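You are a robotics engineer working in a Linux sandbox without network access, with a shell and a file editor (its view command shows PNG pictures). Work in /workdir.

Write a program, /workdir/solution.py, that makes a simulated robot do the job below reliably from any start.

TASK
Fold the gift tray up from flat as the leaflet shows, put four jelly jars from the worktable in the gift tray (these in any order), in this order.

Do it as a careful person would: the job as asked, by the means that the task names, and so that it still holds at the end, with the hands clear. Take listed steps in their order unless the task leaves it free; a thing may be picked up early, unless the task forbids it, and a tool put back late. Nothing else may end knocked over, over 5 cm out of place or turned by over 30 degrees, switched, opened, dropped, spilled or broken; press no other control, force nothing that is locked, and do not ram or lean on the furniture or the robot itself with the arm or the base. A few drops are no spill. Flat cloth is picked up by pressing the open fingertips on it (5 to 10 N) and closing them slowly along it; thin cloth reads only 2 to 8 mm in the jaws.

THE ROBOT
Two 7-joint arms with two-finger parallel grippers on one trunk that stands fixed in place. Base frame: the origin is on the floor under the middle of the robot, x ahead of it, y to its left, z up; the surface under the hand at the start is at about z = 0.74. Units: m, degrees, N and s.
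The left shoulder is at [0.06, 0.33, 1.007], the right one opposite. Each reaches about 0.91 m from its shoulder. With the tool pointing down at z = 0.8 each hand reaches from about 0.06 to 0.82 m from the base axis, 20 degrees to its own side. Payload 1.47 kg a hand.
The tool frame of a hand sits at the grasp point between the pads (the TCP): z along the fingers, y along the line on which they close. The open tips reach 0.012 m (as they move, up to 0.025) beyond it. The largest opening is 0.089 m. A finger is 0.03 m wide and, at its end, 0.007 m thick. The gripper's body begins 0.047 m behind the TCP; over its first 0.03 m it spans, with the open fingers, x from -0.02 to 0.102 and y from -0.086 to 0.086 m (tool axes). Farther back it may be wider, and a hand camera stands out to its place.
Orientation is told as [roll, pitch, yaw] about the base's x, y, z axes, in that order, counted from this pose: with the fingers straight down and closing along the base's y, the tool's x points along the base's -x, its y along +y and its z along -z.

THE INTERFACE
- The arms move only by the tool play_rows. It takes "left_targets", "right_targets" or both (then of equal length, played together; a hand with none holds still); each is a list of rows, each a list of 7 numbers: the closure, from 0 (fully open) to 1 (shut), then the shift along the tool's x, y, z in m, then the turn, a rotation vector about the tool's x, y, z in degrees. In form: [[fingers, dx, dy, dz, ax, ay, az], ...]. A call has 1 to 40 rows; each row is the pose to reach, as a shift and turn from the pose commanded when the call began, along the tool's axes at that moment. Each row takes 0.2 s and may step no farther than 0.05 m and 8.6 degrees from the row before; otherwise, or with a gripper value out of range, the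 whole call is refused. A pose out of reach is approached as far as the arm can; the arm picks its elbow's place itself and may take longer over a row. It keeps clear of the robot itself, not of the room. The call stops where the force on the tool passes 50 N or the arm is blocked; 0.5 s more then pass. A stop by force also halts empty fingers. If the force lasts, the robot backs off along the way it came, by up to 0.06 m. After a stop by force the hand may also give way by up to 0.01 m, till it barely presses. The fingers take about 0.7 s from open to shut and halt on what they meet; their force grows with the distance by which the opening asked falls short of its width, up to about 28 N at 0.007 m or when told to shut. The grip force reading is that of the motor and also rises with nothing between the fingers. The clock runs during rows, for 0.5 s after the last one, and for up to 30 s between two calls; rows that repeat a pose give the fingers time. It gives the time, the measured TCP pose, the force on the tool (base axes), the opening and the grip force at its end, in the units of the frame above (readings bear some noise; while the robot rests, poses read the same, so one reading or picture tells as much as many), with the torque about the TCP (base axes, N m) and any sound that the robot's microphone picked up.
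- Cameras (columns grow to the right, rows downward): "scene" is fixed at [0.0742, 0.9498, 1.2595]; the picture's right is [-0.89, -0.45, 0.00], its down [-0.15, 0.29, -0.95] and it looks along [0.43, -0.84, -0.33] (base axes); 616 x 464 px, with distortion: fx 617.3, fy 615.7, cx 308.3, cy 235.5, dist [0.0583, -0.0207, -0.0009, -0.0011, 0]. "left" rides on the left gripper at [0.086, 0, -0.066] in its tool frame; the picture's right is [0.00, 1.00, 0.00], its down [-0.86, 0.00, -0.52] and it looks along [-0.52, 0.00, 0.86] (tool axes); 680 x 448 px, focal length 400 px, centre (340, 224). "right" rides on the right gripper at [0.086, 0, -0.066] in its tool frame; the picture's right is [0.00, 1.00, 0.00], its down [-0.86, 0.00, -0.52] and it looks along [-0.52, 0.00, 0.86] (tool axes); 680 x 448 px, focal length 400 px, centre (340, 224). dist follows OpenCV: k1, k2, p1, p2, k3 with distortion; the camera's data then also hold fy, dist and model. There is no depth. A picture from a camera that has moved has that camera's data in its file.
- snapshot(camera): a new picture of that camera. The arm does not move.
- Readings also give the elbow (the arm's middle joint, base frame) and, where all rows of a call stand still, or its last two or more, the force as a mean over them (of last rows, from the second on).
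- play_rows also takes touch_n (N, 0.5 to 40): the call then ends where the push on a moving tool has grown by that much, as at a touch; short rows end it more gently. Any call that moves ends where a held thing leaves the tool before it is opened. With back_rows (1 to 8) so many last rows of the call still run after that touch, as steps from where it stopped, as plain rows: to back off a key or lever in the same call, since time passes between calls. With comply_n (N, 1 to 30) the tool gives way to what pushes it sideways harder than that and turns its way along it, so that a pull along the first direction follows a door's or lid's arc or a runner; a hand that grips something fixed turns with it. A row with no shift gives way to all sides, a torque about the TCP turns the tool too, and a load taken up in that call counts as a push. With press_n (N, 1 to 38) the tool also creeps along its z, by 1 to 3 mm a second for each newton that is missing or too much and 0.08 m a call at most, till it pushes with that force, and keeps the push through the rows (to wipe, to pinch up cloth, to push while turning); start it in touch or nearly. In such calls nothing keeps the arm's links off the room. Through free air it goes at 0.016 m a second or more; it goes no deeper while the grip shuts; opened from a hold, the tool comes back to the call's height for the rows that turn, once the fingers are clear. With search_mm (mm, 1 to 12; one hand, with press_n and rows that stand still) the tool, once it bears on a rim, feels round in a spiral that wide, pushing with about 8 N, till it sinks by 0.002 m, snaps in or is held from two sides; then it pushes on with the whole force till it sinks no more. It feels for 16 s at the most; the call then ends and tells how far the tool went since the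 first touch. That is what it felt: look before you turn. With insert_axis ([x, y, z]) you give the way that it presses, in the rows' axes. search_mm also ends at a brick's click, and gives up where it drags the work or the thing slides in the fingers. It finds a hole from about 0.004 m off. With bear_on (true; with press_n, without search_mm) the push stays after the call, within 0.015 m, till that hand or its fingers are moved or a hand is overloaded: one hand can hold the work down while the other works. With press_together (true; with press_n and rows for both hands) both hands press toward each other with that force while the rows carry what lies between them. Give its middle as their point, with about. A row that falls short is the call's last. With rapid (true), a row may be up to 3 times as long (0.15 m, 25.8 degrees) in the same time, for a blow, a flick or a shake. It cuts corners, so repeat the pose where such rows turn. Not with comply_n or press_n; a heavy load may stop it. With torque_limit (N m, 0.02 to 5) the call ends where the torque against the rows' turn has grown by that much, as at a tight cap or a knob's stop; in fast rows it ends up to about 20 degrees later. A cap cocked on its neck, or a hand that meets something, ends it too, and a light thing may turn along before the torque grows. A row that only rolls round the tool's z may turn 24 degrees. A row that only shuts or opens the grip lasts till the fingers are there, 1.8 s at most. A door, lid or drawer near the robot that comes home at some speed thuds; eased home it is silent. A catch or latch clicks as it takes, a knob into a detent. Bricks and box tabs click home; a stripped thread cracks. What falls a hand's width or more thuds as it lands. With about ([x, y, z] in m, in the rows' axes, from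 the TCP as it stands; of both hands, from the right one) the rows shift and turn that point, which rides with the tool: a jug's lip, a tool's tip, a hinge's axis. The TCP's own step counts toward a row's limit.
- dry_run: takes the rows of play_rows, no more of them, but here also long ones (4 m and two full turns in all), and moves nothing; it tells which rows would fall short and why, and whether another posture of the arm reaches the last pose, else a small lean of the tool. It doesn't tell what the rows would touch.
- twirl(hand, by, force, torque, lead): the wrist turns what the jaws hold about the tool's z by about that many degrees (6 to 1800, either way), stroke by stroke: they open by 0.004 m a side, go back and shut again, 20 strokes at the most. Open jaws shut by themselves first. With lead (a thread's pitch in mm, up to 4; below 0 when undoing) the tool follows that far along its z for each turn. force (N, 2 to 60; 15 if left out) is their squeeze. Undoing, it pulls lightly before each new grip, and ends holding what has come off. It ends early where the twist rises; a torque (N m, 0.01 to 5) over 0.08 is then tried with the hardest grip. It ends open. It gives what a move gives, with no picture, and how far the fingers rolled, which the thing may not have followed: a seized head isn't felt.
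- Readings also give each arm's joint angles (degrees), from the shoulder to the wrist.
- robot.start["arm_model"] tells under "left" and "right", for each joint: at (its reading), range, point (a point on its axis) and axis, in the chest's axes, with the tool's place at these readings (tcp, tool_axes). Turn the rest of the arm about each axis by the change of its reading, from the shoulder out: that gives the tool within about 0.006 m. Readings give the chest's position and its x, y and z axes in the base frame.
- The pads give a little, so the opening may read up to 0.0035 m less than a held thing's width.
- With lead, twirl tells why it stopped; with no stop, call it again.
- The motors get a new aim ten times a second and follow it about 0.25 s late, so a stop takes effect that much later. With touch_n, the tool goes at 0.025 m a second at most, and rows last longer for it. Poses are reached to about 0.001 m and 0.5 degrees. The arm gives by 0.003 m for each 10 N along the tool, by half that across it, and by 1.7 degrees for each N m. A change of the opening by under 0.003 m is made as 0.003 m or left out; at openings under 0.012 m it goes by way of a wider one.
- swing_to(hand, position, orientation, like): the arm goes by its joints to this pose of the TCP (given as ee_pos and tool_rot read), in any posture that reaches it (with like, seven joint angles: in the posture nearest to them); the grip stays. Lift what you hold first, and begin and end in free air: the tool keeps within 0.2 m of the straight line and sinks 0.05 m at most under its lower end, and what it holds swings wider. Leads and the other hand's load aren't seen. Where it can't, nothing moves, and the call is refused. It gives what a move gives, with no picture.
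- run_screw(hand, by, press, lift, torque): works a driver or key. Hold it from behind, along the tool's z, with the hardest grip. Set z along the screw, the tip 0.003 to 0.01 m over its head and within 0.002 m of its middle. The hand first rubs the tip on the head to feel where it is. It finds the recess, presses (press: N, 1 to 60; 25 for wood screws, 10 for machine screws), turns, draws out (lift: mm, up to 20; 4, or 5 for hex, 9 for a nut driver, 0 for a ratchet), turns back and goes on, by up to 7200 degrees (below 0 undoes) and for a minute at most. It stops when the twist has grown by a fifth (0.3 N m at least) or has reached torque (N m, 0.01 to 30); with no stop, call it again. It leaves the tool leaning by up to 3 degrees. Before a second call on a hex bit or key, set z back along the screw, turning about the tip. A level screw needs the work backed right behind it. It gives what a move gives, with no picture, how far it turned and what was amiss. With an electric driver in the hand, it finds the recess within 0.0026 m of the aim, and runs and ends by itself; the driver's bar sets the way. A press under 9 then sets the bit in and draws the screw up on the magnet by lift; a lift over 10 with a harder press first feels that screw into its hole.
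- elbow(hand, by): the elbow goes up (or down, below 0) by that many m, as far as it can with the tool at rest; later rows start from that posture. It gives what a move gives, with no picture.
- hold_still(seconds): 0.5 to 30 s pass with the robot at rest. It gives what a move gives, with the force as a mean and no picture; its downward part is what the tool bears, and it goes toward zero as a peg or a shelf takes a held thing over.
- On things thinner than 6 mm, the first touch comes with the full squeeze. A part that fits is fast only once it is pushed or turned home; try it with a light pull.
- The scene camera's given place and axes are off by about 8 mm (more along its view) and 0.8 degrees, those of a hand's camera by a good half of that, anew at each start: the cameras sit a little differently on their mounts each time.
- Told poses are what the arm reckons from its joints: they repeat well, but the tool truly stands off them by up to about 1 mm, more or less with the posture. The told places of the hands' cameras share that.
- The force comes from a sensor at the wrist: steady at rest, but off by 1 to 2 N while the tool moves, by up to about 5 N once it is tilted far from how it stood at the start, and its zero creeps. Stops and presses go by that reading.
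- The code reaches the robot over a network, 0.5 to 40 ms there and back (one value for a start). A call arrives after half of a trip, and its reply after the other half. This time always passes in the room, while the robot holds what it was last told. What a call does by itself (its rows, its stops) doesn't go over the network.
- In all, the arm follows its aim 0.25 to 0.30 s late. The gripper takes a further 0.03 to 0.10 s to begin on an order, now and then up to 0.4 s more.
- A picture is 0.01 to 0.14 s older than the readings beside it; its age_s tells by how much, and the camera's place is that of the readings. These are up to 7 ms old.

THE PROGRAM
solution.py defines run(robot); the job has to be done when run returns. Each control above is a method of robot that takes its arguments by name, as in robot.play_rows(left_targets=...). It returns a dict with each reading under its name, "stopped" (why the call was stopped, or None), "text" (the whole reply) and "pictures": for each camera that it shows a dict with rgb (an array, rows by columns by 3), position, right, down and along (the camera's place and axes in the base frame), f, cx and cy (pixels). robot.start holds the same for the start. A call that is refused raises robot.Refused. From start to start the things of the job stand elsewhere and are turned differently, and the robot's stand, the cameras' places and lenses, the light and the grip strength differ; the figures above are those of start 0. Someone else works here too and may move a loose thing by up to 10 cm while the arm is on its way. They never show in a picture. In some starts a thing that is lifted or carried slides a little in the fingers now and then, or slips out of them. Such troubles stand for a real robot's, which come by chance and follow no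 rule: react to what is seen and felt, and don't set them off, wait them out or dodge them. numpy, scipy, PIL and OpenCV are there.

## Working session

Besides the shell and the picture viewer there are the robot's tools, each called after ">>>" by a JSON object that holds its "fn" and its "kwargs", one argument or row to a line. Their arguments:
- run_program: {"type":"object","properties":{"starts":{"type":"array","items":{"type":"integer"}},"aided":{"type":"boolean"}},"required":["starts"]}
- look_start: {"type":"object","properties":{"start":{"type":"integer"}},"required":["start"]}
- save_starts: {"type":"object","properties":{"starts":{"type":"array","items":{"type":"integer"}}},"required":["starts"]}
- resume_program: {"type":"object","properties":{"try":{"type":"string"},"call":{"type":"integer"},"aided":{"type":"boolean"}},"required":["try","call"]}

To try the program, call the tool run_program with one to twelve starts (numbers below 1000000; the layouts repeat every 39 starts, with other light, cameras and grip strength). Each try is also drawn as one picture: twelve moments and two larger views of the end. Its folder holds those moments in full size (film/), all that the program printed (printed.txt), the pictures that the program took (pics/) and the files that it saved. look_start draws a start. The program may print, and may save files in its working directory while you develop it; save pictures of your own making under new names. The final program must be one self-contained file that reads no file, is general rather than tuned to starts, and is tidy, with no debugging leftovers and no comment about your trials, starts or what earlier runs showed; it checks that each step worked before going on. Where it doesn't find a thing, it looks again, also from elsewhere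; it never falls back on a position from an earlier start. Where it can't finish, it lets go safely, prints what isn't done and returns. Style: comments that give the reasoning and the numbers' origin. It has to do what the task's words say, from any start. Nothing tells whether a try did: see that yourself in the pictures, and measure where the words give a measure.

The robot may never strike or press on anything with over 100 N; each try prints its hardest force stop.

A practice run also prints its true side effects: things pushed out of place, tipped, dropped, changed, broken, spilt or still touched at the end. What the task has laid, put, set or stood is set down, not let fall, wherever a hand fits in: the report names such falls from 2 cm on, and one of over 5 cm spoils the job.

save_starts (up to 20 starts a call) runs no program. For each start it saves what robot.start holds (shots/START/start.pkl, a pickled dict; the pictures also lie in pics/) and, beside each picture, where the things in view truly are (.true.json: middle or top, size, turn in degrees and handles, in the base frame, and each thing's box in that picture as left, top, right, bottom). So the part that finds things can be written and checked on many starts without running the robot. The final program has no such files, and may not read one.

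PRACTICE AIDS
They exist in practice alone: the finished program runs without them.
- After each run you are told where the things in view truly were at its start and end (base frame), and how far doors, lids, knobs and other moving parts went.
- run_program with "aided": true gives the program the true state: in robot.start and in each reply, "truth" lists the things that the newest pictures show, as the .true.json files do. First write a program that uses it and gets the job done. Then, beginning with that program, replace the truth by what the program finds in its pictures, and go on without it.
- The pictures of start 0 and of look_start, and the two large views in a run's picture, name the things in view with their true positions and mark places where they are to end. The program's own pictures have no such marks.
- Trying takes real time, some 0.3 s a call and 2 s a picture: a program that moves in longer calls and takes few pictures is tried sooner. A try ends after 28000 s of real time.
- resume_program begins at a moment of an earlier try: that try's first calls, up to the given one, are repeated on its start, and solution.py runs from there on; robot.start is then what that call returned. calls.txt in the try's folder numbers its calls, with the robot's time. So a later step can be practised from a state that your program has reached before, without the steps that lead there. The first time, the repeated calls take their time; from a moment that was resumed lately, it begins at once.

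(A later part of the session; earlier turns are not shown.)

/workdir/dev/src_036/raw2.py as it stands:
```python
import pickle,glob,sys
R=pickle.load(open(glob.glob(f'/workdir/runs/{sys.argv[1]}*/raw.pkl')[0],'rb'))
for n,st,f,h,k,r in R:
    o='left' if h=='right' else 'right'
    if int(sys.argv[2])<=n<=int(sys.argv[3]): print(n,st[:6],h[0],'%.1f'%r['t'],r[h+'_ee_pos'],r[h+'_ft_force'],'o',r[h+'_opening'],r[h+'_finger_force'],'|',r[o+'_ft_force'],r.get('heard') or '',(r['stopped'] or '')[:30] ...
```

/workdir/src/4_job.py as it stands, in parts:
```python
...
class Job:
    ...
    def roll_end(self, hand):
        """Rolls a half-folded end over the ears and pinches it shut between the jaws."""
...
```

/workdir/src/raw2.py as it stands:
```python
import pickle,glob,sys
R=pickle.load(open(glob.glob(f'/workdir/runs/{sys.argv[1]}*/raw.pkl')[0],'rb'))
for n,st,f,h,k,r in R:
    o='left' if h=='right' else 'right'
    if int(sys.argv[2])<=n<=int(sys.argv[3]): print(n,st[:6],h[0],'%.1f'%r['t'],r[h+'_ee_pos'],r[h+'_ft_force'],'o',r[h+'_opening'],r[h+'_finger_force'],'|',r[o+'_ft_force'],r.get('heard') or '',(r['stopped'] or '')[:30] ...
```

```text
truly, parts that move: gift tray left back ear turns from 90 (shut) to 0 (open) degrees: 0 at the start, -74.8 to 148.7 on the way, 89.6 at the end; gift tray left inner wall turns from 90 (shut) to 0 (open) degrees: 0 at the start, 0 to 99.6 on the way, 85.2 at the end; gift tray left wall top turns from 90 (shut) to 0 (open) degrees: 0 at the start, 0 to 98.6 on the way, 94 at the end; gift tray right front ear turns from 90 (shut) to 0 (open) degrees: 0 at the start, -68.7 to 146.6 on the way, 89.6 at the end; gift tray left outer wall turns from 90 (shut) to 0 (open) degrees: 0 at the start, 0 to 90.5 on the way, 89.5 at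 the end; gift tray front wall turns from 90 (shut) to 0 (open) degrees: 0 at the start, 0 to 157.8 on the way, 89.5 at the end; gift tray left front ear turns from 90 (shut) to 0 (open) degrees: 0 at the start, -68.7 to 149 on the way, 89.6 at the end; gift tray back wall turns from 90 (shut) to 0 (open) degrees: 0 at the start, 0 to 159.7 on the way, 89.4 at the end
END 402 calls; odd: ['299 roll_end r [] ']

start 36: the program ran to its end; ended at 1013 s after 402 calls; force stops 0; side effects: none; picture: runs/037_start36/film.png
truly, at the start (base frame, m): gift tray middle [0.596, 0.195, 0.741], turned -104.0 degrees; jelly jar middle [0.798, -0.01, 0.768], turned -94.0 degrees; gift tray inside top [0.6, 0.194, 0.743], turned -104.0 degrees; jelly jar middle [0.745, 0.154, 0.768], turned -100.0 degrees; jelly jar middle [0.76, 0.056, 0.768], turned -71.0 degrees; jelly jar middle [0.809, 0.177, 0.768], turned -83.0 degrees; gift tray right inner wall middle [0.548, 0.007, 0.741], turned to 0.0 degrees (shut 90.0, open 0.0); gift tray right wall top middle [0.555, 0.036, 0.741], turned to 0.0 degrees (shut 90.0, open 0.0); gift tray right front ear middle [0.474, 0.088, 0.741], turned to 0.0 degrees (shut 90.0, open 0.0); gift tray right outer wall middle [0.563, 0.064, 0.741], turned to 0.0 degrees (shut 90.0, open 0.0); gift tray front wall middle [0.505, 0.218, 0.741], turned to 0.0 degrees (shut 90.0, open 0.0); gift tray right back ear middle [0.652, 0.042, 0.741], turned to 0.0 degrees (shut 90.0, open 0.0); gift tray left front ear middle [0.54, 0.348, 0.741], turned to 0.0 degrees (shut 90.0, open 0.0); chew tower leaflet middle [0.681, -0.37, 0.873], turned 90.0 degrees; gift tray left outer wall middle [0.629, 0.326, 0.741], turned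 to 0.0 degrees (shut 90.0, open 0.0); gift tray left wall top middle [0.636, 0.355, 0.741], turned to 0.0 degrees (shut 90.0, open 0.0)
truly, at the end (base frame, m): gift tray middle [0.478, 0.014, 0.741], turned -90.0 degrees; jelly jar middle [0.511, 0.056, 0.771], turned -95.0 degrees; gift tray inside top [0.482, 0.014, 0.743], turned -90.0 degrees; jelly jar middle [0.51, -0.029, 0.771], turned -54.0 degrees; jelly jar middle [0.458, 0.057, 0.771], turned -86.0 degrees; jelly jar middle [0.459, -0.028, 0.771], turned -79.0 degrees; gift tray left wall top middle [0.478, 0.119, 0.794], turned to 92.5 degrees (shut 90.0, open 0.0); gift tray right wall top middle [0.478, -0.091, 0.794], turned to 93.1 degrees (shut 90.0, open 0.0); gift tray left outer wall middle [0.478, 0.122, 0.768], turned to 89.5 degrees (shut 90.0, open 0.0); gift tray right front ear middle [0.441, -0.091, 0.767], turned to 89.6 degrees (shut 90.0, open 0.0); gift tray right outer wall middle [0.478, -0.095, 0.768], turned to 89.5 degrees (shut 90.0, open 0.0); gift tray left inner wall middle [0.478, 0.115, 0.768], turned to 86.7 degrees (shut 90.0, open 0.0); gift tray right inner wall middle [0.478, -0.088, 0.768], turned to 86.1 degrees (shut 90.0, open 0.0); gift tray left back ear middle [0.515, 0.119, 0.767], turned to 89.6 degrees (shut 90.0, open 0.0); gift tray right back ear middle [0.515, -0.091, 0.767], turned to 89.6 degrees (shut 90.0, open 0.0); chew tower leaflet middle [0.681, -0.37, 0.873], turned 90.0 degrees
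truly, parts that move: gift tray right inner wall turns from 90 (shut) to 0 (open) degrees: 0 at the start, 0 to 108.5 on the way, 86.1 at the end; gift tray right wall top turns from 90 (shut) to 0 (open) degrees: 0 at the start, 0 to 99.3 on the way, 93.1 at the end; gift tray right front ear turns from 90 (shut) to 0 (open) degrees: 0 at the start, -68.4 to 147.8 on the way, 89.6 at the end; gift tray right outer wall turns from 90 (shut) to 0 (open) degrees: 0 at the start, 0 to 90.5 on the way, 89.5 at the end; gift tray front wall turns from 90 (shut) to 0 (open) degrees: 0 at the start, 0 to 157.7 on the way, 89.4 at the end; gift tray right back ear turns from 90 (shut) to 0 (open) degrees: 0 at the start, -65.3 to 147 on the way, 89.6 at the end; gift tray left front ear turns from 90 (shut) to 0 (open) degrees: 0 at the start, -68.4 to 150.1 on the way, 89.6 at the end; gift tray left outer wall turns from 90 (shut) to 0 (open) degrees: 0 at the start, 0 to 90.5 on the way, 89.5 at the end
END 402 calls; odd: ['298 roll_end r [] ', '325 slide l [] in ']

start 4: the program ran to its end; ended at 932 s after 384 calls; force stops 0; side effects: none; picture: runs/037_start4/film.png
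truly, at the start (base frame, m): gift tray middle [0.566, -0.028, 0.741], turned 63.0 degrees; jelly jar middle [0.741, 0.193, 0.768], turned -63.0 degrees; gift tray inside top [0.563, -0.026, 0.743], turned 63.0 degrees; jelly jar middle [0.806, 0.017, 0.768], turned -86.0 degrees; jelly jar middle [0.743, -0.112, 0.768], turned -71.0 degrees; jelly jar middle [0.785, 0.087, 0.768], turned -118.0 degrees; gift tray left back ear middle [0.423, -0.105, 0.741], turned to 0.0 degrees (shut 90.0, open 0.0); gift tray left wall top middle [0.491, -0.175, 0.741], turned to 0.0 degrees (shut 90.0, open 0.0); gift tray right back ear middle [0.546, 0.134, 0.741], turned to 0.0 degrees (shut 90.0, open 0.0); gift tray left outer wall middle [0.504, -0.148, 0.741], turned to 0.0 degrees (shut 90.0, open 0.0); gift tray left inner wall middle [0.477, -0.201, 0.741], turned to 0.0 degrees (shut 90.0, open 0.0); gift tray back wall middle [0.483, 0.015, 0.741], turned to 0.0 degrees (shut 90.0, open 0.0); gift tray left front ear middle [0.586, -0.19, 0.741], turned to 0.0 degrees (shut 90.0, open 0.0); gift tray right outer wall middle [0.628, 0.092, 0.741], turned to 0.0 degrees (shut 90.0, open 0.0); gift tray right wall top middle [0.642, 0.119, 0.741], turned to 0.0 degrees (shut 90.0, open 0.0); gift tray right inner wall middle [0.655, 0.145, 0.741], turned to 0.0 degrees (shut 90.0, open 0.0)
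truly, at the end (base frame, m): gift tray middle [0.524, 0.011, 0.741], turned 90.0 degrees; jelly jar middle [0.555, 0.054, 0.771], turned -59.0 degrees; gift tray inside top [0.52, 0.011, 0.743], turned 90.0 degrees; jelly jar middle [0.556, -0.03, 0.771], turned -76.0 degrees; jelly jar middle [0.505, 0.054, 0.771], turned -87.0 degrees; jelly jar middle [0.505, -0.03, 0.771], turned -78.0 degrees; gift tray right wall top middle [0.523, 0.116, 0.794], turned to 93.4 degrees (shut 90.0, open 0.0); gift tray left wall top middle [0.524, -0.094, 0.794], turned to 92.7 degrees (shut 90.0, open 0.0); gift tray left back ear middle [0.487, -0.094, 0.767], turned to 89.6 degrees (shut 90.0, open 0.0); gift tray right outer wall middle [0.523, 0.12, 0.768], turned to 89.5 degrees (shut 90.0, open 0.0); gift tray left outer wall middle [0.524, -0.097, 0.768], turned to 89.5 degrees (shut 90.0, open 0.0); gift tray right inner wall middle [0.523, 0.113, 0.768], turned to 85.9 degrees (shut 90.0, open 0.0); gift tray left inner wall middle [0.524, -0.09, 0.768], turned to 86.5 degrees (shut 90.0, open 0.0); gift tray right front ear middle [0.561, 0.116, 0.767], turned to 89.6 degrees (shut 90.0, open 0.0); gift tray left front ear middle [0.561, -0.094, 0.767], turned to 89.6 degrees (shut 90.0, open 0.0); chew tower leaflet middle [0.731, -0.42, 0.873], turned 90.0 degrees
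truly, parts that move: gift tray left back ear turns from 90 (shut) to 0 (open) degrees: 0 at the start, -67.2 to 147.5 on the way, 89.6 at the end; gift tray left wall top turns from 90 (shut) to 0 (open) degrees: 0 at the start, 0 to 99.3 on the way, 92.7 at the end; gift tray right back ear turns from 90 (shut) to 0 (open) degrees: 0 at the start, -67.2 to 150.4 on the way, 89.6 at the end; gift tray left outer wall turns from 90 (shut) to 0 (open) degrees: 0 at the start, 0 to 90.5 on the way, 89.5 at the end; gift tray left inner wall turns from 90 (shut) to 0 (open) degrees: 0 at the start, 0 to 108.9 on the way, 86.5 at the end; gift tray back wall turns from 90 (shut) to 0 (open) degrees: 0 at the start, 0 to 157.3 on the way, 89.4 at the end; gift tray left front ear turns from 90 (shut) to 0 (open) degrees: 0 at the start, -73.9 to 147.2 on the way, 89.6 at the end; gift tray right outer wall turns from 90 (shut) to 0 (open) degrees: 0 at the start, 0 to 90.5 on the way, 89.5 at the end
END 384 calls; odd: []

start 1: the program ran to its end; ended at 923 s after 382 calls; force stops 0; side effects: none; picture: runs/037_start1/film.png
truly, at the start (base frame, m): gift tray middle [0.492, -0.037, 0.741], turned -106.0 degrees; jelly jar middle [0.688, -0.103, 0.768], turned -102.0 degrees; gift tray inside top [0.495, -0.038, 0.743], turned -106.0 degrees; jelly jar middle [0.688, 0.149, 0.768], turned -113.0 degrees; jelly jar middle [0.704, -0.028, 0.768], turned -91.0 degrees; jelly jar middle [0.699, 0.041, 0.768], turned -82.0 degrees; gift tray left front ear middle [0.439, 0.117, 0.741], turned to 0.0 degrees (shut 90.0, open 0.0); gift tray left inner wall middle [0.544, 0.15, 0.741], turned to 0.0 degrees (shut 90.0, open 0.0); gift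 tray left wall top middle [0.536, 0.122, 0.741], turned to 0.0 degrees (shut 90.0, open 0.0); gift tray right wall top middle [0.447, -0.196, 0.741], turned to 0.0 degrees (shut 90.0, open 0.0); gift tray right inner wall middle [0.439, -0.224, 0.741], turned to 0.0 degrees (shut 90.0, open 0.0); gift tray right outer wall middle [0.455, -0.167, 0.741], turned to 0.0 degrees (shut 90.0, open 0.0); gift tray left outer wall middle [0.528, 0.093, 0.741], turned to 0.0 degrees (shut 90.0, open 0.0); gift tray right front ear middle [0.367, -0.142, 0.741], turned to 0.0 degrees (shut 90.0, open 0.0); gift tray right back ear middle [0.544, -0.191, 0.741], turned to 0.0 degrees (shut 90.0, open 0.0); gift tray front wall middle [0.402, -0.012, 0.741], turned to 0.0 degrees (shut 90.0, open 0.0)
truly, at the end (base frame, m): gift tray middle [0.424, 0.011, 0.741], turned -90.0 degrees; jelly jar middle [0.457, 0.053, 0.771], turned -103.0 degrees; gift tray inside top [0.428, 0.011, 0.743], turned -90.0 degrees; jelly jar middle [0.456, -0.033, 0.771], turned -79.0 degrees; jelly jar middle [0.404, 0.054, 0.771], turned -99.0 degrees; jelly jar middle [0.404, -0.033, 0.771], turned -111.0 degrees; gift tray left wall top middle [0.424, 0.116, 0.794], turned to 93.2 degrees (shut 90.0, open 0.0); gift tray right wall top middle [0.424, -0.094, 0.794], turned to 93.3 degrees (shut 90.0, open 0.0); gift tray left outer wall middle [0.424, 0.119, 0.768], turned to 89.5 degrees (shut 90.0, open 0.0); gift tray right outer wall middle [0.424, -0.098, 0.768], turned to 89.5 degrees (shut 90.0, open 0.0); gift tray left inner wall middle [0.424, 0.112, 0.768], turned to 86.0 degrees (shut 90.0, open 0.0); gift tray right inner wall middle [0.424, -0.091, 0.768], turned to 85.9 degrees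 (shut 90.0, open 0.0); gift tray left back ear middle [0.461, 0.116, 0.767], turned to 89.6 degrees (shut 90.0, open 0.0); gift tray right back ear middle [0.461, -0.094, 0.767], turned to 89.6 degrees (shut 90.0, open 0.0); chew tower leaflet middle [0.631, -0.47, 0.873], turned 90.0 degrees; gift tray front wall middle [0.357, 0.011, 0.768], turned to 89.4 degrees (shut 90.0, open 0.0)
truly, parts that move: gift tray left front ear turns from 90 (shut) to 0 (open) degrees: 0 at the start, -67.5 to 150.7 on the way, 89.6 at the end; gift tray left inner wall turns from 90 (shut) to 0 (open) degrees: 0 at the start, 0 to 109.3 on the way, 86 at the end; gift tray left wall top turns from 90 (shut) to 0 (open) degrees: 0 at the start, 0 to 99.2 on the way, 93.2 at the end; gift tray right wall top turns from 90 (shut) to 0 (open) degrees: 0 at the start, 0 to 98.7 on the way, 93.3 at the end; gift tray right inner wall turns from 90 (shut) to 0 (open) degrees: 0 at the start, 0 to 108.6 on the way, 85.9 at the end; gift tray right outer wall turns from 90 (shut) to 0 (open) degrees: 0 at the start, 0 to 90.5 on the way, 89.5 at the end; gift tray left outer wall turns from 90 (shut) to 0 (open) degrees: 0 at the start, 0 to 90.5 on the way, 89.5 at the end; gift tray right front ear turns from 90 (shut) to 0 (open) degrees: 0 at the start, -67.5 to 147 on the way, 89.6 at the end
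END 382 calls; odd: []

start 33: the program ran to its end; ended at 904 s after 354 calls; force stops 0; side effects: none; picture: runs/037_start33/film.png
truly, at the start (base frame, m): gift tray middle [0.639, 0.189, 0.741], turned -105.0 degrees; jelly jar middle [0.832, -0.042, 0.768], turned -123.0 degrees; gift tray inside top [0.643, 0.188, 0.743], turned -105.0 degrees; jelly jar middle [0.867, 0.164, 0.768], turned -115.0 degrees; jelly jar middle [0.869, 0.238, 0.768], turned -96.0 degrees; jelly jar middle [0.881, 0.073, 0.768], turned -92.0 degrees; gift tray front wall middle [0.549, 0.213, 0.741], turned to 0.0 degrees (shut 90.0, open 0.0); gift tray right inner wall middle [0.587, 0.001, 0.741], turned to 0.0 degrees (shut 90.0, open 0.0); gift tray right wall top middle [0.595, 0.03, 0.741], turned to 0.0 degrees (shut 90.0, open 0.0); gift tray right front ear middle [0.515, 0.083, 0.741], turned to 0.0 degrees (shut 90.0, open 0.0); gift tray left front ear middle [0.586, 0.343, 0.741], turned to 0.0 degrees (shut 90.0, open 0.0); gift tray right outer wall middle [0.603, 0.058, 0.741], turned to 0.0 degrees (shut 90.0, open 0.0); gift tray right back ear middle [0.692, 0.035, 0.741], turned to 0.0 degrees (shut 90.0, open 0.0); gift tray left outer wall middle [0.675, 0.319, 0.741], turned to 0.0 degrees (shut 90.0, open 0.0); gift tray left wall top middle [0.683, 0.348, 0.741], turned to 0.0 degrees (shut 90.0, open 0.0)
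truly, at the end (base frame, m): gift tray middle [0.576, 0.014, 0.741], turned -90.0 degrees; jelly jar middle [0.608, 0.056, 0.771], turned -131.0 degrees; gift tray inside top [0.58, 0.014, 0.743], turned -90.0 degrees; jelly jar middle [0.608, -0.029, 0.771], turned -112.0 degrees; jelly jar middle [0.556, 0.057, 0.771], turned -94.0 degrees; jelly jar middle [0.556, -0.03, 0.771], turned -87.0 degrees; gift tray left wall top middle [0.576, 0.119, 0.794], turned to 92.8 degrees (shut 90.0, open 0.0); gift tray right wall top middle [0.575, -0.091, 0.794], turned to 92.8 degrees (shut 90.0, open 0.0); gift tray left outer wall middle [0.576, 0.122, 0.768], turned to 89.5 degrees (shut 90.0, open 0.0); gift tray left inner wall middle [0.576, 0.115, 0.768], turned to 86.4 degrees (shut 90.0, open 0.0); gift tray right outer wall middle [0.575, -0.095, 0.768], turned to 89.5 degrees (shut 90.0, open 0.0); gift tray right inner wall middle [0.575, -0.087, 0.768], turned to 86.4 degrees (shut 90.0, open 0.0); gift tray left back ear middle [0.614, 0.119, 0.767], turned to 89.6 degrees (shut 90.0, open 0.0); gift tray right back ear middle [0.613, -0.091, 0.767], turned to 89.6 degrees (shut 90.0, open 0.0); chew tower leaflet middle [0.781, -0.37, 0.873], turned 90.0 degrees; gift tray front wall middle [0.509, 0.014, 0.768], turned to 89.4 degrees (shut 90.0, open 0.0)
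truly, parts that move: gift tray front wall turns from 90 (shut) to 0 (open) degrees: 0 at the start, 0 to 156.8 on the way, 89.4 at the end; gift tray right inner wall turns from 90 (shut) to 0 (open) degrees: 0 at the start, 0 to 109.8 on the way, 86.4 at the end; gift tray right wall top turns from 90 (shut) to 0 (open) degrees: 0 at the start, 0 to 98.5 on the way, 92.8 at the end; gift tray right front ear turns from 90 (shut) to 0 (open) degrees: 0 at the start, -65.6 to 147.3 on the way, 89.6 at the end; gift tray left front ear turns from 90 (shut) to 0 (open) degrees: 0 at the start, -65.6 to 152.5 on the way, 89.6 at the end; gift tray right outer wall turns from 90 (shut) to 0 (open) degrees: 0 at the start, 0 to 90.5 on the way, 89.5 at the end; gift tray right back ear turns from 90 (shut) to 0 (open) degrees: 0 at the start, -75.3 to 144.2 on the way, 89.6 at the end; gift tray left outer wall turns from 90 (shut) to 0 (open) degrees: 0 at the start, 0 to 90.5 on the way, 89.5 at the end
END 354 calls; odd: []

start 6: the program ran to its end; ended at 988 s after 401 calls; force stops 0; side effects: none; picture: runs/037_start6/film.png
truly, at the start (base frame, m): gift tray middle [0.598, 0.126, 0.741], turned -98.0 degrees; jelly jar middle [0.779, -0.034, 0.768], turned -93.0 degrees; gift tray inside top [0.602, 0.125, 0.743], turned -98.0 degrees; jelly jar middle [0.785, 0.178, 0.768], turned -87.0 degrees; jelly jar middle [0.785, 0.036, 0.768], turned -100.0 degrees; jelly jar middle [0.776, 0.107, 0.768], turned -95.0 degrees; gift tray left front ear middle [0.526, 0.272, 0.741], turned to 0.0 degrees (shut 90.0, open 0.0); gift tray front wall middle [0.505, 0.139, 0.741], turned to 0.0 degrees (shut 90.0, open 0.0); gift tray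 right inner wall middle [0.57, -0.066, 0.741], turned to 0.0 degrees (shut 90.0, open 0.0); gift tray right front ear middle [0.488, 0.006, 0.741], turned to 0.0 degrees (shut 90.0, open 0.0); gift tray right wall top middle [0.574, -0.037, 0.741], turned to 0.0 degrees (shut 90.0, open 0.0); gift tray left outer wall middle [0.617, 0.26, 0.741], turned to 0.0 degrees (shut 90.0, open 0.0); gift tray right outer wall middle [0.578, -0.008, 0.741], turned to 0.0 degrees (shut 90.0, open 0.0); gift tray left wall top middle [0.621, 0.289, 0.741], turned to 0.0 degrees (shut 90.0, open 0.0); gift tray left inner wall middle [0.625, 0.318, 0.741], turned to 0.0 degrees (shut 90.0, open 0.0); gift tray right back ear middle [0.669, -0.02, 0.741], turned to 0.0 degrees (shut 90.0, open 0.0)
truly, at the end (base frame, m): gift tray middle [0.525, 0.012, 0.741], turned -91.0 degrees; jelly jar middle [0.558, 0.055, 0.771], turned -95.0 degrees; gift tray inside top [0.529, 0.012, 0.743], turned -91.0 degrees; jelly jar middle [0.557, -0.03, 0.771], turned -90.0 degrees; jelly jar middle [0.506, 0.055, 0.771], turned -93.0 degrees; jelly jar middle [0.504, -0.03, 0.771], turned -83.0 degrees; gift tray right wall top middle [0.524, -0.094, 0.794], turned to 92.6 degrees (shut 90.0, open 0.0); gift tray left wall top middle [0.526, 0.117, 0.794], turned to 92.9 degrees (shut 90.0, open 0.0); gift tray right outer wall middle [0.524, -0.097, 0.768], turned to 89.5 degrees (shut 90.0, open 0.0); gift tray left outer wall middle [0.526, 0.12, 0.768], turned to 89.5 degrees (shut 90.0, open 0.0); gift tray right inner wall middle [0.524, -0.09, 0.768], turned to 86.6 degrees (shut 90.0, open 0.0); gift tray left inner wall middle [0.526, 0.113, 0.768], turned to 86.3 degrees (shut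 90.0, open 0.0); gift tray right back ear middle [0.561, -0.094, 0.767], turned to 89.6 degrees (shut 90.0, open 0.0); gift tray left back ear middle [0.563, 0.116, 0.767], turned to 89.6 degrees (shut 90.0, open 0.0); chew tower leaflet middle [0.731, -0.42, 0.873], turned 90.0 degrees; gift tray front wall middle [0.458, 0.012, 0.768], turned to 89.4 degrees (shut 90.0, open 0.0)
truly, parts that move: gift tray left front ear turns from 90 (shut) to 0 (open) degrees: 0 at the start, -60.2 to 150.9 on the way, 89.6 at the end; gift tray front wall turns from 90 (shut) to 0 (open) degrees: 0 at the start, 0 to 155.1 on the way, 89.4 at the end; gift tray right inner wall turns from 90 (shut) to 0 (open) degrees: 0 at the start, 0 to 105.2 on the way, 86.6 at the end; gift tray right front ear turns from 90 (shut) to 0 (open) degrees: 0 at the start, -60.2 to 148.8 on the way, 89.6 at the end; gift tray right wall top turns from 90 (shut) to 0 (open) degrees: 0 at the start, 0 to 98.7 on the way, 92.6 at the end; gift tray left outer wall turns from 90 (shut) to 0 (open) degrees: 0 at the start, 0 to 90.5 on the way, 89.5 at the end; gift tray right outer wall turns from 90 (shut) to 0 (open) degrees: 0 at the start, 0 to 90.5 on the way, 89.5 at the end; gift tray left wall top turns from 90 (shut) to 0 (open) degrees: 0 at the start, 0 to 99 on the way, 92.9 at the end
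END 401 calls; odd: ['296 roll_end r [] ', '298 roll_end r [] ']

start 9: the program ran to its end; ended at 979 s after 399 calls; force stops 0; side effects: none; picture: runs/037_start9/film.png
truly, at the start (base frame, m): gift tray middle [0.609, -0.072, 0.741], turned 72.0 degrees; jelly jar middle [0.775, 0.102, 0.768], turned -65.0 degrees; gift tray inside top [0.605, -0.071, 0.743], turned 72.0 degrees; jelly jar middle [0.768, -0.074, 0.768], turned -75.0 degrees; jelly jar middle [0.778, -0.005, 0.768], turned -78.0 degrees; jelly jar middle [0.796, -0.202, 0.768], turned -92.0 degrees; gift tray left back ear middle [0.48, -0.172, 0.741], turned to 0.0 degrees (shut 90.0, open 0.0); gift tray left inner wall middle [0.549, -0.257, 0.741], turned to 0.0 degrees (shut 90.0, open 0.0); gift tray left wall top middle [0.558, -0.229, 0.741], turned to 0.0 degrees (shut 90.0, open 0.0); gift tray right back ear middle [0.563, 0.084, 0.741], turned to 0.0 degrees (shut 90.0, open 0.0); gift tray left outer wall middle [0.567, -0.201, 0.741], turned to 0.0 degrees (shut 90.0, open 0.0); gift tray back wall middle [0.52, -0.044, 0.741], turned to 0.0 degrees (shut 90.0, open 0.0); gift tray right inner wall middle [0.668, 0.113, 0.741], turned to 0.0 degrees (shut 90.0, open 0.0); gift tray right wall top middle [0.659, 0.085, 0.741], turned to 0.0 degrees (shut 90.0, open 0.0); gift tray left front ear middle [0.655, -0.228, 0.741], turned to 0.0 degrees (shut 90.0, open 0.0); gift tray right outer wall middle [0.65, 0.056, 0.741], turned to 0.0 degrees (shut 90.0, open 0.0)
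truly, at the end (base frame, m): gift tray middle [0.524, 0.011, 0.741], turned 89.0 degrees; jelly jar middle [0.557, 0.054, 0.771], turned -118.0 degrees; gift tray inside top [0.52, 0.012, 0.743], turned 89.0 degrees; jelly jar middle [0.555, -0.033, 0.771], turned -60.0 degrees; jelly jar middle [0.508, 0.053, 0.771], turned -68.0 degrees; jelly jar middle [0.504, -0.03, 0.771], turned -97.0 degrees; gift tray right wall top middle [0.525, 0.117, 0.794], turned to 92.9 degrees (shut 90.0, open 0.0); gift tray left wall top middle [0.522, -0.094, 0.794], turned to 93.5 degrees (shut 90.0, open 0.0); gift tray right outer wall middle [0.525, 0.12, 0.768], turned to 89.5 degrees (shut 90.0, open 0.0); gift tray left outer wall middle [0.522, -0.097, 0.768], turned to 89.5 degrees (shut 90.0, open 0.0); gift tray right inner wall middle [0.525, 0.113, 0.768], turned to 86.3 degrees (shut 90.0, open 0.0); gift tray left inner wall middle [0.522, -0.09, 0.768], turned to 85.7 degrees (shut 90.0, open 0.0); gift tray right front ear middle [0.562, 0.116, 0.767], turned to 89.6 degrees (shut 90.0, open 0.0); gift tray left front ear middle [0.559, -0.094, 0.767], turned to 89.6 degrees (shut 90.0, open 0.0); gift tray back wall middle [0.457, 0.012, 0.768], turned to 89.4 degrees (shut 90.0, open 0.0); gift tray front wall middle [0.59, 0.01, 0.768], turned to 89.4 degrees (shut 90.0, open 0.0)
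truly, parts that move: gift tray left back ear turns from 90 (shut) to 0 (open) degrees: 0 at the start, -66.9 to 146.9 on the way, 89.6 at the end; gift tray left inner wall turns from 90 (shut) to 0 (open) degrees: 0 at the start, 0 to 108.8 on the way, 85.7 at the end; gift tray left wall top turns from 90 (shut) to 0 (open) degrees: 0 at the start, 0 to 98.5 on the way, 93.5 at the end; gift tray right back ear turns from 90 (shut) to 0 (open) degrees: 0 at the start, -66.9 to 149.5 on the way, 89.6 at the end; gift tray left outer wall turns from 90 (shut) to 0 (open) degrees: 0 at the start, 0 to 90.5 on the way, 89.5 at the end; gift tray back wall turns from 90 (shut) to 0 (open) degrees: 0 at the start, 0 to 157.2 on the way, 89.4 at the end; gift tray right inner wall turns from 90 (shut) to 0 (open) degrees: 0 at the start, 0 to 109.3 on the way, 86.3 at the end; gift tray right wall top turns from 90 (shut) to 0 (open) degrees: 0 at the start, 0 to 98.6 on the way, 92.9 at the end
END 399 calls; odd: []

start 17: the program ran to its end; ended at 1118 s after 482 calls; force stops 1, the hardest at 50 N; side effects: none; picture: runs/037_start17/film.png
truly, at the start (base frame, m): gift tray middle [0.603, 0.168, 0.741], turned -116.0 degrees; jelly jar middle [0.817, 0.084, 0.768], turned -90.0 degrees; gift tray inside top [0.607, 0.166, 0.743], turned -116.0 degrees; jelly jar middle [0.802, 0.232, 0.768], turned -69.0 degrees; jelly jar middle [0.81, -0.022, 0.768], turned -118.0 degrees; jelly jar middle [0.822, 0.151, 0.768], turned -77.0 degrees; gift tray right inner wall middle [0.519, -0.007, 0.741], turned to 0.0 degrees (shut 90.0, open 0.0); gift tray right wall top middle [0.531, 0.02, 0.741], turned to 0.0 degrees (shut 90.0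, open 0.0); gift tray right outer wall middle [0.544, 0.047, 0.741], turned to 0.0 degrees (shut 90.0, open 0.0); gift tray right front ear middle [0.462, 0.087, 0.741], turned to 0.0 degrees (shut 90.0, open 0.0); gift tray front wall middle [0.519, 0.209, 0.741], turned to 0.0 degrees (shut 90.0, open 0.0); gift tray right back ear middle [0.627, 0.007, 0.741], turned to 0.0 degrees (shut 90.0, open 0.0); gift tray left front ear middle [0.579, 0.329, 0.741], turned to 0.0 degrees (shut 90.0, open 0.0); gift tray left outer wall middle [0.662, 0.29, 0.741], turned to 0.0 degrees (shut 90.0, open 0.0); gift tray left wall top middle [0.675, 0.317, 0.741], turned to 0.0 degrees (shut 90.0, open 0.0); gift tray left inner wall middle [0.688, 0.343, 0.741], turned to 0.0 degrees (shut 90.0, open 0.0)
truly, at the end (base frame, m): gift tray middle [0.525, 0.01, 0.741], turned -90.0 degrees; jelly jar middle [0.557, 0.054, 0.771], turned -66.0 degrees; gift tray inside top [0.529, 0.01, 0.743], turned -90.0 degrees; jelly jar middle [0.557, -0.032, 0.771], turned -125.0 degrees; jelly jar middle [0.505, 0.054, 0.771], turned -85.0 degrees; jelly jar middle [0.507, -0.032, 0.771], turned -73.0 degrees; gift tray left wall top middle [0.525, 0.116, 0.794], turned to 92.7 degrees (shut 90.0, open 0.0); gift tray right wall top middle [0.525, -0.095, 0.794], turned to 93.0 degrees (shut 90.0, open 0.0); gift tray left outer wall middle [0.525, 0.119, 0.768], turned to 89.5 degrees (shut 90.0, open 0.0); gift tray right outer wall middle [0.525, -0.098, 0.768], turned to 89.5 degrees (shut 90.0, open 0.0); gift tray left inner wall middle [0.525, 0.112, 0.768], turned to 86.5 degrees (shut 90.0, open 0.0); gift tray right inner wall middle [0.525, -0.091, 0.768], turned to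 86.2 degrees (shut 90.0, open 0.0); gift tray left back ear middle [0.562, 0.116, 0.767], turned to 89.6 degrees (shut 90.0, open 0.0); gift tray right back ear middle [0.562, -0.095, 0.767], turned to 89.6 degrees (shut 90.0, open 0.0); chew tower leaflet middle [0.737, -0.372, 0.873], turned 89.0 degrees; gift tray front wall middle [0.459, 0.01, 0.768], turned to 90.3 degrees (shut 90.0, open 0.0)
truly, parts that move: gift tray right inner wall turns from 90 (shut) to 0 (open) degrees: 0 at the start, 0 to 109.1 on the way, 86.2 at the end; gift tray right wall top turns from 90 (shut) to 0 (open) degrees: 0 at the start, 0 to 98.7 on the way, 93 at the end; gift tray right outer wall turns from 90 (shut) to 0 (open) degrees: 0 at the start, 0 to 90.5 on the way, 89.5 at the end; gift tray right front ear turns from 90 (shut) to 0 (open) degrees: 0 at the start, -78.2 to 153.8 on the way, 89.6 at the end; gift tray front wall turns from 90 (shut) to 0 (open) degrees: 0 at the start, 0 to 160.8 on the way, 90.3 at the end; gift tray right back ear turns from 90 (shut) to 0 (open) degrees: 0 at the start, -68.7 to 146 on the way, 89.6 at the end; gift tray left front ear turns from 90 (shut) to 0 (open) degrees: 0 at the start, -78.2 to 150.1 on the way, 89.6 at the end; gift tray left outer wall turns from 90 (shut) to 0 (open) degrees: 0 at the start, 0 to 90.5 on the way, 89.5 at the end
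END 482 calls; odd: ['106 fold_wall r []', '376 pick r [] in r', '391 pick r [] in r', '407 pick r [] in r']

start 26: the program ran to its end; ended at 913 s after 373 calls; force stops 0; side effects: none; picture: runs/037_start26/film.png
truly, at the start (base frame, m): gift tray middle [0.587, -0.105, 0.742], turned -84.0 degrees; jelly jar middle [0.783, -0.117, 0.768], turned -101.0 degrees; gift tray inside top [0.591, -0.104, 0.744], turned -84.0 degrees; jelly jar middle [0.754, 0.03, 0.768], turned -92.0 degrees; jelly jar middle [0.706, 0.113, 0.768], turned -97.0 degrees; jelly jar middle [0.765, -0.035, 0.768], turned -67.0 degrees; gift tray right front ear middle [0.509, -0.248, 0.743], turned to -0.0 degrees (shut 90.0, open 0.0); gift tray front wall middle [0.494, -0.114, 0.742], turned to 0.0 degrees (shut 90.0, open 0.0); gift tray left front ear middle [0.482, 0.02, 0.742], turned to 0.2 degrees (shut 90.0, open 0.0); gift tray right outer wall middle [0.601, -0.239, 0.743], turned to 0.7 degrees (shut 90.0, open 0.0); gift tray left inner wall middle [0.567, 0.089, 0.742], turned to 0.0 degrees (shut 90.0, open 0.0); gift tray right wall top middle [0.604, -0.269, 0.744], turned to 0.0 degrees (shut 90.0, open 0.0); gift tray left wall top middle [0.57, 0.059, 0.742], turned to 0.0 degrees (shut 90.0, open 0.0); gift tray right inner wall middle [0.607, -0.298, 0.744], turned to 0.0 degrees (shut 90.0, open 0.0); gift tray left outer wall middle [0.573, 0.03, 0.742], turned to 0.2 degrees (shut 90.0, open 0.0); gift tray right back ear middle [0.692, -0.229, 0.743], turned to -0.0 degrees (shut 90.0, open 0.0)
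truly, at the end (base frame, m): gift tray middle [0.524, 0.011, 0.741], turned -91.0 degrees; jelly jar middle [0.557, 0.053, 0.771], turned -91.0 degrees; gift tray inside top [0.528, 0.011, 0.743], turned -91.0 degrees; jelly jar middle [0.555, -0.033, 0.771], turned -50.0 degrees; jelly jar middle [0.506, 0.054, 0.771], turned -76.0 degrees; jelly jar middle [0.504, -0.03, 0.771], turned -107.0 degrees; gift tray left wall top middle [0.526, 0.116, 0.794], turned to 93.2 degrees (shut 90.0, open 0.0); gift tray right wall top middle [0.521, -0.095, 0.794], turned to 93.0 degrees (shut 90.0, open 0.0); gift tray right front ear middle [0.484, -0.094, 0.767], turned to 89.6 degrees (shut 90.0, open 0.0); gift tray left outer wall middle [0.526, 0.119, 0.768], turned to 89.5 degrees (shut 90.0, open 0.0); gift tray right outer wall middle [0.521, -0.098, 0.768], turned to 89.5 degrees (shut 90.0, open 0.0); gift tray left inner wall middle [0.526, 0.112, 0.768], turned to 86.0 degrees (shut 90.0, open 0.0); gift tray right inner wall middle [0.521, -0.091, 0.768], turned to 86.2 degrees (shut 90.0, open 0.0); gift tray right back ear middle [0.559, -0.095, 0.767], turned to 89.6 degrees (shut 90.0, open 0.0); gift tray front wall middle [0.457, 0.012, 0.768], turned to 89.4 degrees (shut 90.0, open 0.0); gift tray back wall middle [0.59, 0.009, 0.768], turned to 89.4 degrees (shut 90.0, open 0.0)
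truly, parts that move: gift tray right front ear turns from 90 (shut) to 0 (open) degrees: -0 at the start, -64.9 to 146.7 on the way, 89.6 at the end; gift tray front wall turns from 90 (shut) to 0 (open) degrees: 0 at the start, 0 to 156.6 on the way, 89.4 at the end; gift tray left front ear turns from 90 (shut) to 0 (open) degrees: 0.2 at the start, -64.9 to 149.2 on the way, 89.6 at the end; gift tray right outer wall turns from 90 (shut) to 0 (open) degrees: 0.7 at the start, -0 to 90.5 on the way, 89.5 at the end; gift tray left inner wall turns from 90 (shut) to 0 (open) degrees: 0 at the start, 0 to 107.9 on the way, 86 at the end; gift tray right wall top turns from 90 (shut) to 0 (open) degrees: 0 at the start, 0 to 99.2 on the way, 93 at the end; gift tray left wall top turns from 90 (shut) to 0 (open) degrees: 0 at the start, 0 to 99.2 on the way, 93.2 at the end; gift tray right inner wall turns from 90 (shut) to 0 (open) degrees: 0 at the start, 0 to 106.8 on the way, 86.2 at the end
END 373 calls; odd: []

start 31: the program ran to its end; ended at 923 s after 373 calls; force stops 0; side effects: none; picture: runs/037_start31/film.png
truly, at the start (base frame, m): gift tray middle [0.603, 0.077, 0.741], turned 104.0 degrees; jelly jar middle [0.799, -0.169, 0.768], turned -99.0 degrees; gift tray inside top [0.599, 0.076, 0.743], turned 104.0 degrees; jelly jar middle [0.785, -0.012, 0.768], turned -97.0 degrees; jelly jar middle [0.796, -0.103, 0.768], turned -92.0 degrees; jelly jar middle [0.786, 0.076, 0.768], turned -108.0 degrees; gift tray right back ear middle [0.481, 0.186, 0.741], turned to 0.0 degrees (shut 90.0, open 0.0); gift tray right outer wall middle [0.57, 0.208, 0.741], turned to 0.0 degrees (shut 90.0, open 0.0); gift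 tray back wall middle [0.512, 0.055, 0.741], turned to 0.0 degrees (shut 90.0, open 0.0); gift tray right wall top middle [0.563, 0.237, 0.741], turned to 0.0 degrees (shut 90.0, open 0.0); gift tray right inner wall middle [0.556, 0.266, 0.741], turned to -0.0 degrees (shut 90.0, open 0.0); gift tray left back ear middle [0.546, -0.075, 0.741], turned to 0.0 degrees (shut 90.0, open 0.0); gift tray right front ear middle [0.66, 0.23, 0.741], turned to 0.0 degrees (shut 90.0, open 0.0); gift tray left inner wall middle [0.649, -0.111, 0.741], turned to 0.0 degrees (shut 90.0, open 0.0); gift tray left wall top middle [0.642, -0.083, 0.741], turned to 0.0 degrees (shut 90.0, open 0.0); gift tray front wall middle [0.693, 0.099, 0.741], turned to 0.0 degrees (shut 90.0, open 0.0)
truly, at the end (base frame, m): gift tray middle [0.572, 0.01, 0.741], turned 90.0 degrees; jelly jar middle [0.604, 0.053, 0.771], turned -104.0 degrees; gift tray inside top [0.568, 0.01, 0.743], turned 90.0 degrees; jelly jar middle [0.604, -0.032, 0.771], turned -102.0 degrees; jelly jar middle [0.554, 0.053, 0.771], turned -98.0 degrees; jelly jar middle [0.552, -0.032, 0.771], turned -102.0 degrees; gift tray left wall top middle [0.572, -0.096, 0.794], turned to 93.3 degrees (shut 90.0, open 0.0); gift tray right wall top middle [0.572, 0.115, 0.794], turned to 93.9 degrees (shut 90.0, open 0.0); gift tray left outer wall middle [0.572, -0.099, 0.768], turned to 89.5 degrees (shut 90.0, open 0.0); gift tray right outer wall middle [0.572, 0.118, 0.768], turned to 89.5 degrees (shut 90.0, open 0.0); gift tray left inner wall middle [0.572, -0.092, 0.768], turned to 85.9 degrees (shut 90.0, open 0.0); gift tray right inner wall middle [0.572, 0.111, 0.768], turned to 85.3 degrees (shut 90.0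, open 0.0); gift tray left front ear middle [0.609, -0.096, 0.767], turned to 89.6 degrees (shut 90.0, open 0.0); gift tray right front ear middle [0.609, 0.115, 0.767], turned to 89.6 degrees (shut 90.0, open 0.0); gift tray back wall middle [0.505, 0.01, 0.768], turned to 89.4 degrees (shut 90.0, open 0.0); gift tray front wall middle [0.639, 0.01, 0.768], turned to 89.4 degrees (shut 90.0, open 0.0)
truly, parts that move: gift tray right back ear turns from 90 (shut) to 0 (open) degrees: 0 at the start, -67.4 to 148.9 on the way, 89.6 at the end; gift tray right outer wall turns from 90 (shut) to 0 (open) degrees: 0 at the start, 0 to 90.5 on the way, 89.5 at the end; gift tray back wall turns from 90 (shut) to 0 (open) degrees: 0 at the start, 0 to 157.4 on the way, 89.4 at the end; gift tray right wall top turns from 90 (shut) to 0 (open) degrees: 0 at the start, 0 to 98.6 on the way, 93.9 at the end; gift tray right inner wall turns from 90 (shut) to 0 (open) degrees: -0 at the start, -0 to 109.6 on the way, 85.3 at the end; gift tray left back ear turns from 90 (shut) to 0 (open) degrees: 0 at the start, -67.4 to 148.7 on the way, 89.6 at the end; gift tray right front ear turns from 90 (shut) to 0 (open) degrees: 0 at the start, -75.8 to 148.2 on the way, 89.6 at the end; gift tray left inner wall turns from 90 (shut) to 0 (open) degrees: 0 at the start, 0 to 108.8 on the way, 85.9 at the end
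END 373 calls; odd: []
```

```bash
cd /workdir; cp -r src dev/src_037; sed -n '/^crease/,/^fold_wall\[1/p;/^count_jars/,$p' runs/037_start17/log.txt | cut -c1-170 | head -60; python3 src/raw2.py 037_start17 103 108 | cut -c1-220;  python3 src/raw2.py 037_start17 371 378 | cut -c1-220; grep -h "  ! " runs/037_start{5,36,6}/log.txt | cut -c1-150; grep -h land runs/037*/log.txt | awk '{print $4,$5}' | sort | head -8; grep -c "roll_end.*False" runs/037*/log.txt | tr '\n' ' '
```

```text
crease_back_wall[] 50-82 t=144 ->None sb31 y20 t-2.4(-3 +1 -0.4) w+23/27
   . 85 l 0.78/235 sb31 y20 t-2.4(-3 +1 -0.4) w+23/27
   . land 88 0.99/99 True
   . 94 l 0.78/232 sb32 y14 t-1.4(-3 +1 -0.4) w+23/27
   . land 97 0.99/132 True
   . 102 r 0.99/168 sb32 y12 t-0.2(-4 -1 +0.8) w+25
  ! 106 fold_wall r [] in row 13 (left hand): the force on the tool passed its limit  [-0.1, 0.2, 0.4]
   . 110 r 1.00/165 sb40 y12 t1.9(-3 +0 -0.1) w-9 w+24/27
   . 115 l 0.95/281 sb42 y12 t1.7(-0 +0 -0.3) w-10/8 e--2 w+26
   . land 118 0.98/105 True
   . 124 l 0.98/286 sb33 y12 t0.4(-0 -0 -0.6) w-10/8 e--2/0 w+26
   . land 127 0.99/122 True
   . 132 r 0.99/168 sb33 y10 t0.8(-3 -0 +0.8) w-8 w+26
   . 145 r 1.00/180 sb39 y10 t3.0(-1 -0 +0.0) w-86 e---11 e-+0/-10 w+25
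   . 158 r 0.99/192 sb40 y10 t3.2(-2 -0 +0.2) w-96 e---45 e-+-11/-45 w+25
fold_wall[-1] 82-158 t=324 ->None sb40 y10 t3.2(-2 -0 +0.2) w-96 e---45 e-+-45 w+25
   . 168 r 1.00/347 sb40 y9 t2.4(-1 -1 -0.6) w-96 e---44 e-+-45 w+66 e+--2
   . 182 r 1.00/374 sb40 y9 t2.4(-1 +0 -0.6) w-95 e---44 e-+-45 w+95 e+--41 e++-2/-39
fold_wall[1] 158-182 t=407 ->None sb40 y9 t2.4(-1 +0 -0.6) w-95 e---44 e-+-45 w+95 e+--41 e++-41
count_jars 345 []
survey 348 [[0.8, 0.231], [0.808, -0.021], [0.815, 0.084], [0.82, 0.15]]
pick['left'] 355-361 t=920 ->True o0.0397
   . spot 363 0.85/77 sb102 y10 t0.1(-1 -0 +0.1) w-90 
set_in['left'] 361-365 t=928 ->None o0.0397
   . spot 370 1.00/158 sb103 y10 t0.2(-1 +0 +0.2) w-90 
count_jars 367 [[0.033, 0.043]]
  ! 376 pick r [] in row 2 (right hand): the arm was blocked (forearm on somethi [-0.4, 0.2, 0.6]
pick['right'] 372-376 t=946 ->False o0.0560
survey 378 [[0.808, -0.021], [0.815, 0.084], [0.82, 0.151]]
  ! 391 pick r [] in row 2 (right hand): the arm was blocked; the commanded pose [-0.4, 0.3, 1.0]
pick['right'] 387-391 t=971 ->False o0.0560
survey 393 [[0.808, -0.021], [0.814, 0.084], [0.82, 0.151]]
  ! 407 pick r [] in row 2 (right hand): the arm was blocked (forearm on somethi [-0.5, 0.4, -0.1]
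pick['right'] 403-407 t=999 ->False o0.0560
survey 409 [[0.808, -0.021], [0.815, 0.084], [0.82, 0.151]]
pick['right'] 419-425 t=1029 ->True o0.0397
   . spot 427 0.86/81 sb102 y11 t0.2(-2 +1 +0.2) w-90 
set_in['right'] 425-429 t=1037 ->None o0.0397
   . spot 434 0.96/147 sb102 y11 t0.2(-2 +1 +0.2) w-90 
count_jars 431 [[0.032, -0.042], [0.032, 0.043]]
pick['left'] 435-440 t=1055 ->False o0.0000
survey 442 [[0.741, 0.141], [0.82, 0.151]]
pick['left'] 449-455 t=1076 ->True o0.0397
   . spot 457 0.80/74 sb102 y10 t0.0(-1 +0 +0.0) w-90 
set_in['left'] 455-459 t=1083 ->None o0.0397
   . spot 464 0.96/151 sb103 y11 t0.4(-1 +1 +0.4) w-90 
count_jars 461 [[-0.019, 0.043], [0.031, -0.042], [0.033, 0.043]]
pick['left'] 464-470 t=1099 ->True o0.0400
   . spot 472 0.84/78 sb102 y11 t0.0(-2 +1 +0.0) w-90 
set_in['left'] 470-474 t=1107 ->None o0.0400
   . spot 479 0.96/152 sb103 y11 t0.6(-1 +1 +0.6) w-90 
count_jars 476 [[-0.019, 0.044], [-0.018, -0.042], [0.031, -0.042], [0.032, 0.043]]
103 approa r 175.6 [0.3006, -0.0475, 0.8082] [-0.8, -0.4, 0.5] o 0.0 18.7 | [-5.6, 3.1, 34.5]  
104 approa r 179.4 [0.3006, -0.0469, 0.7278] [-1.1, -0.1, 0.5] o 0.0 19.3 | [-5.3, 3.0, 34.3]  
105 approa r 180.9 [0.3147, -0.0465, 0.7284] [-1.0, -0.3, 0.3] o 0.0 19.1 | [-5.2, 3.0, 34.2]  
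106 fold_w r 183.9 [0.3301, -0.0491, 0.7837] [-0.1, 0.2, 0.4] o 0.0 19.3 | [-1.2, 0.9, 3.4]  stopped in row 13 (left hand):
107 fold_w r 187.8 [0.3313, -0.0473, 0.7859] [-0.5, -0.3, 0.5] o 0.0 19.4 | [-0.6, -0.3, 2.4]  
108 fold_w r 189.0 [0.3322, -0.0476, 0.8441] [-0.6, 0.0, 0.4] o 0.0 18.6 | [-0.4, -0.1, 2.4]  
371 park l 936.8 [0.4611, 0.31, 0.9909] [-1.2, -0.9, -0.5] o 0.0887 0.0 | [-0.2, 0.3, 0.3]  
372 park l 938.3 [0.4607, 0.31, 0.9904] [-1.3, -0.5, -0.5] o 0.0887 0.1 | [-0.2, 0.4, 0.5]  
373 pick r 941.8 [0.7776, -0.0259, 0.8753] [-0.4, 0.2, 0.7] o 0.056 0.0 | [-1.5, -0.5, -0.5]  
375 pick r 943.7 [0.8081, -0.0215, 0.8312] [-0.4, 0.4, 0.4] o 0.056 0.0 | [-1.5, -0.5, -0.6]  
376 pick r 946.1 [0.8193, -0.0178, 0.8252] [-0.4, 0.2, 0.6] o 0.056 0.0 | [-1.4, -0.5, -0.6]  stopped in row 2 (right hand):
377  r 947.0 [0.8192, -0.018, 0.8249] [-0.6, 0.0, 0.7] o 0.056 0.2 | [-1.4, -0.6, -0.6]  
378  r 948.2 [0.8194, -0.0179, 0.8801] [-0.5, 0.1, 0.5] o 0.056 0.0 | [-1.5, -0.6, -0.5]  
  ! 299 roll_end r [] in row 1 (right hand): the held thing left the tool; the comma [-0.2, 1.7, -0.7]
  ! 298 roll_end r [] in row 2 (right hand): the held thing left the tool; the comma [0.6, 0.9, 1.1]
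  ! 325 slide l [] in row 3 (left hand): the held thing left the tool; the comman [0.0, 0.5, -0.7]
  ! 296 roll_end r [] in row 1 (right hand): the held thing left the tool; the comma [0.3, 0.2, 0.4]
  ! 298 roll_end r [] in row 1 (right hand): the held thing left the tool; the comma [0.3, -0.3, 1.3]
0.97/116 True
0.97/94 True
0.98/103 True
0.98/105 True
0.98/106 True
0.98/148 True
0.98/194 True
0.98/202 True
runs/037_start1/log.txt:0 runs/037_start17/log.txt:0 runs/037_start19/log.txt:0 runs/037_start2/log.txt:0 runs/037_start26/log.txt:0 runs/037_start31/log.txt:0 runs/037_start33/log.txt:0 runs/037_start36/log.txt:1 runs/037_start4/log.txt:0 runs/037_start5/log.txt:2 runs/037_start6/log.txt:2 runs/037_start9/log.txt:1 
```

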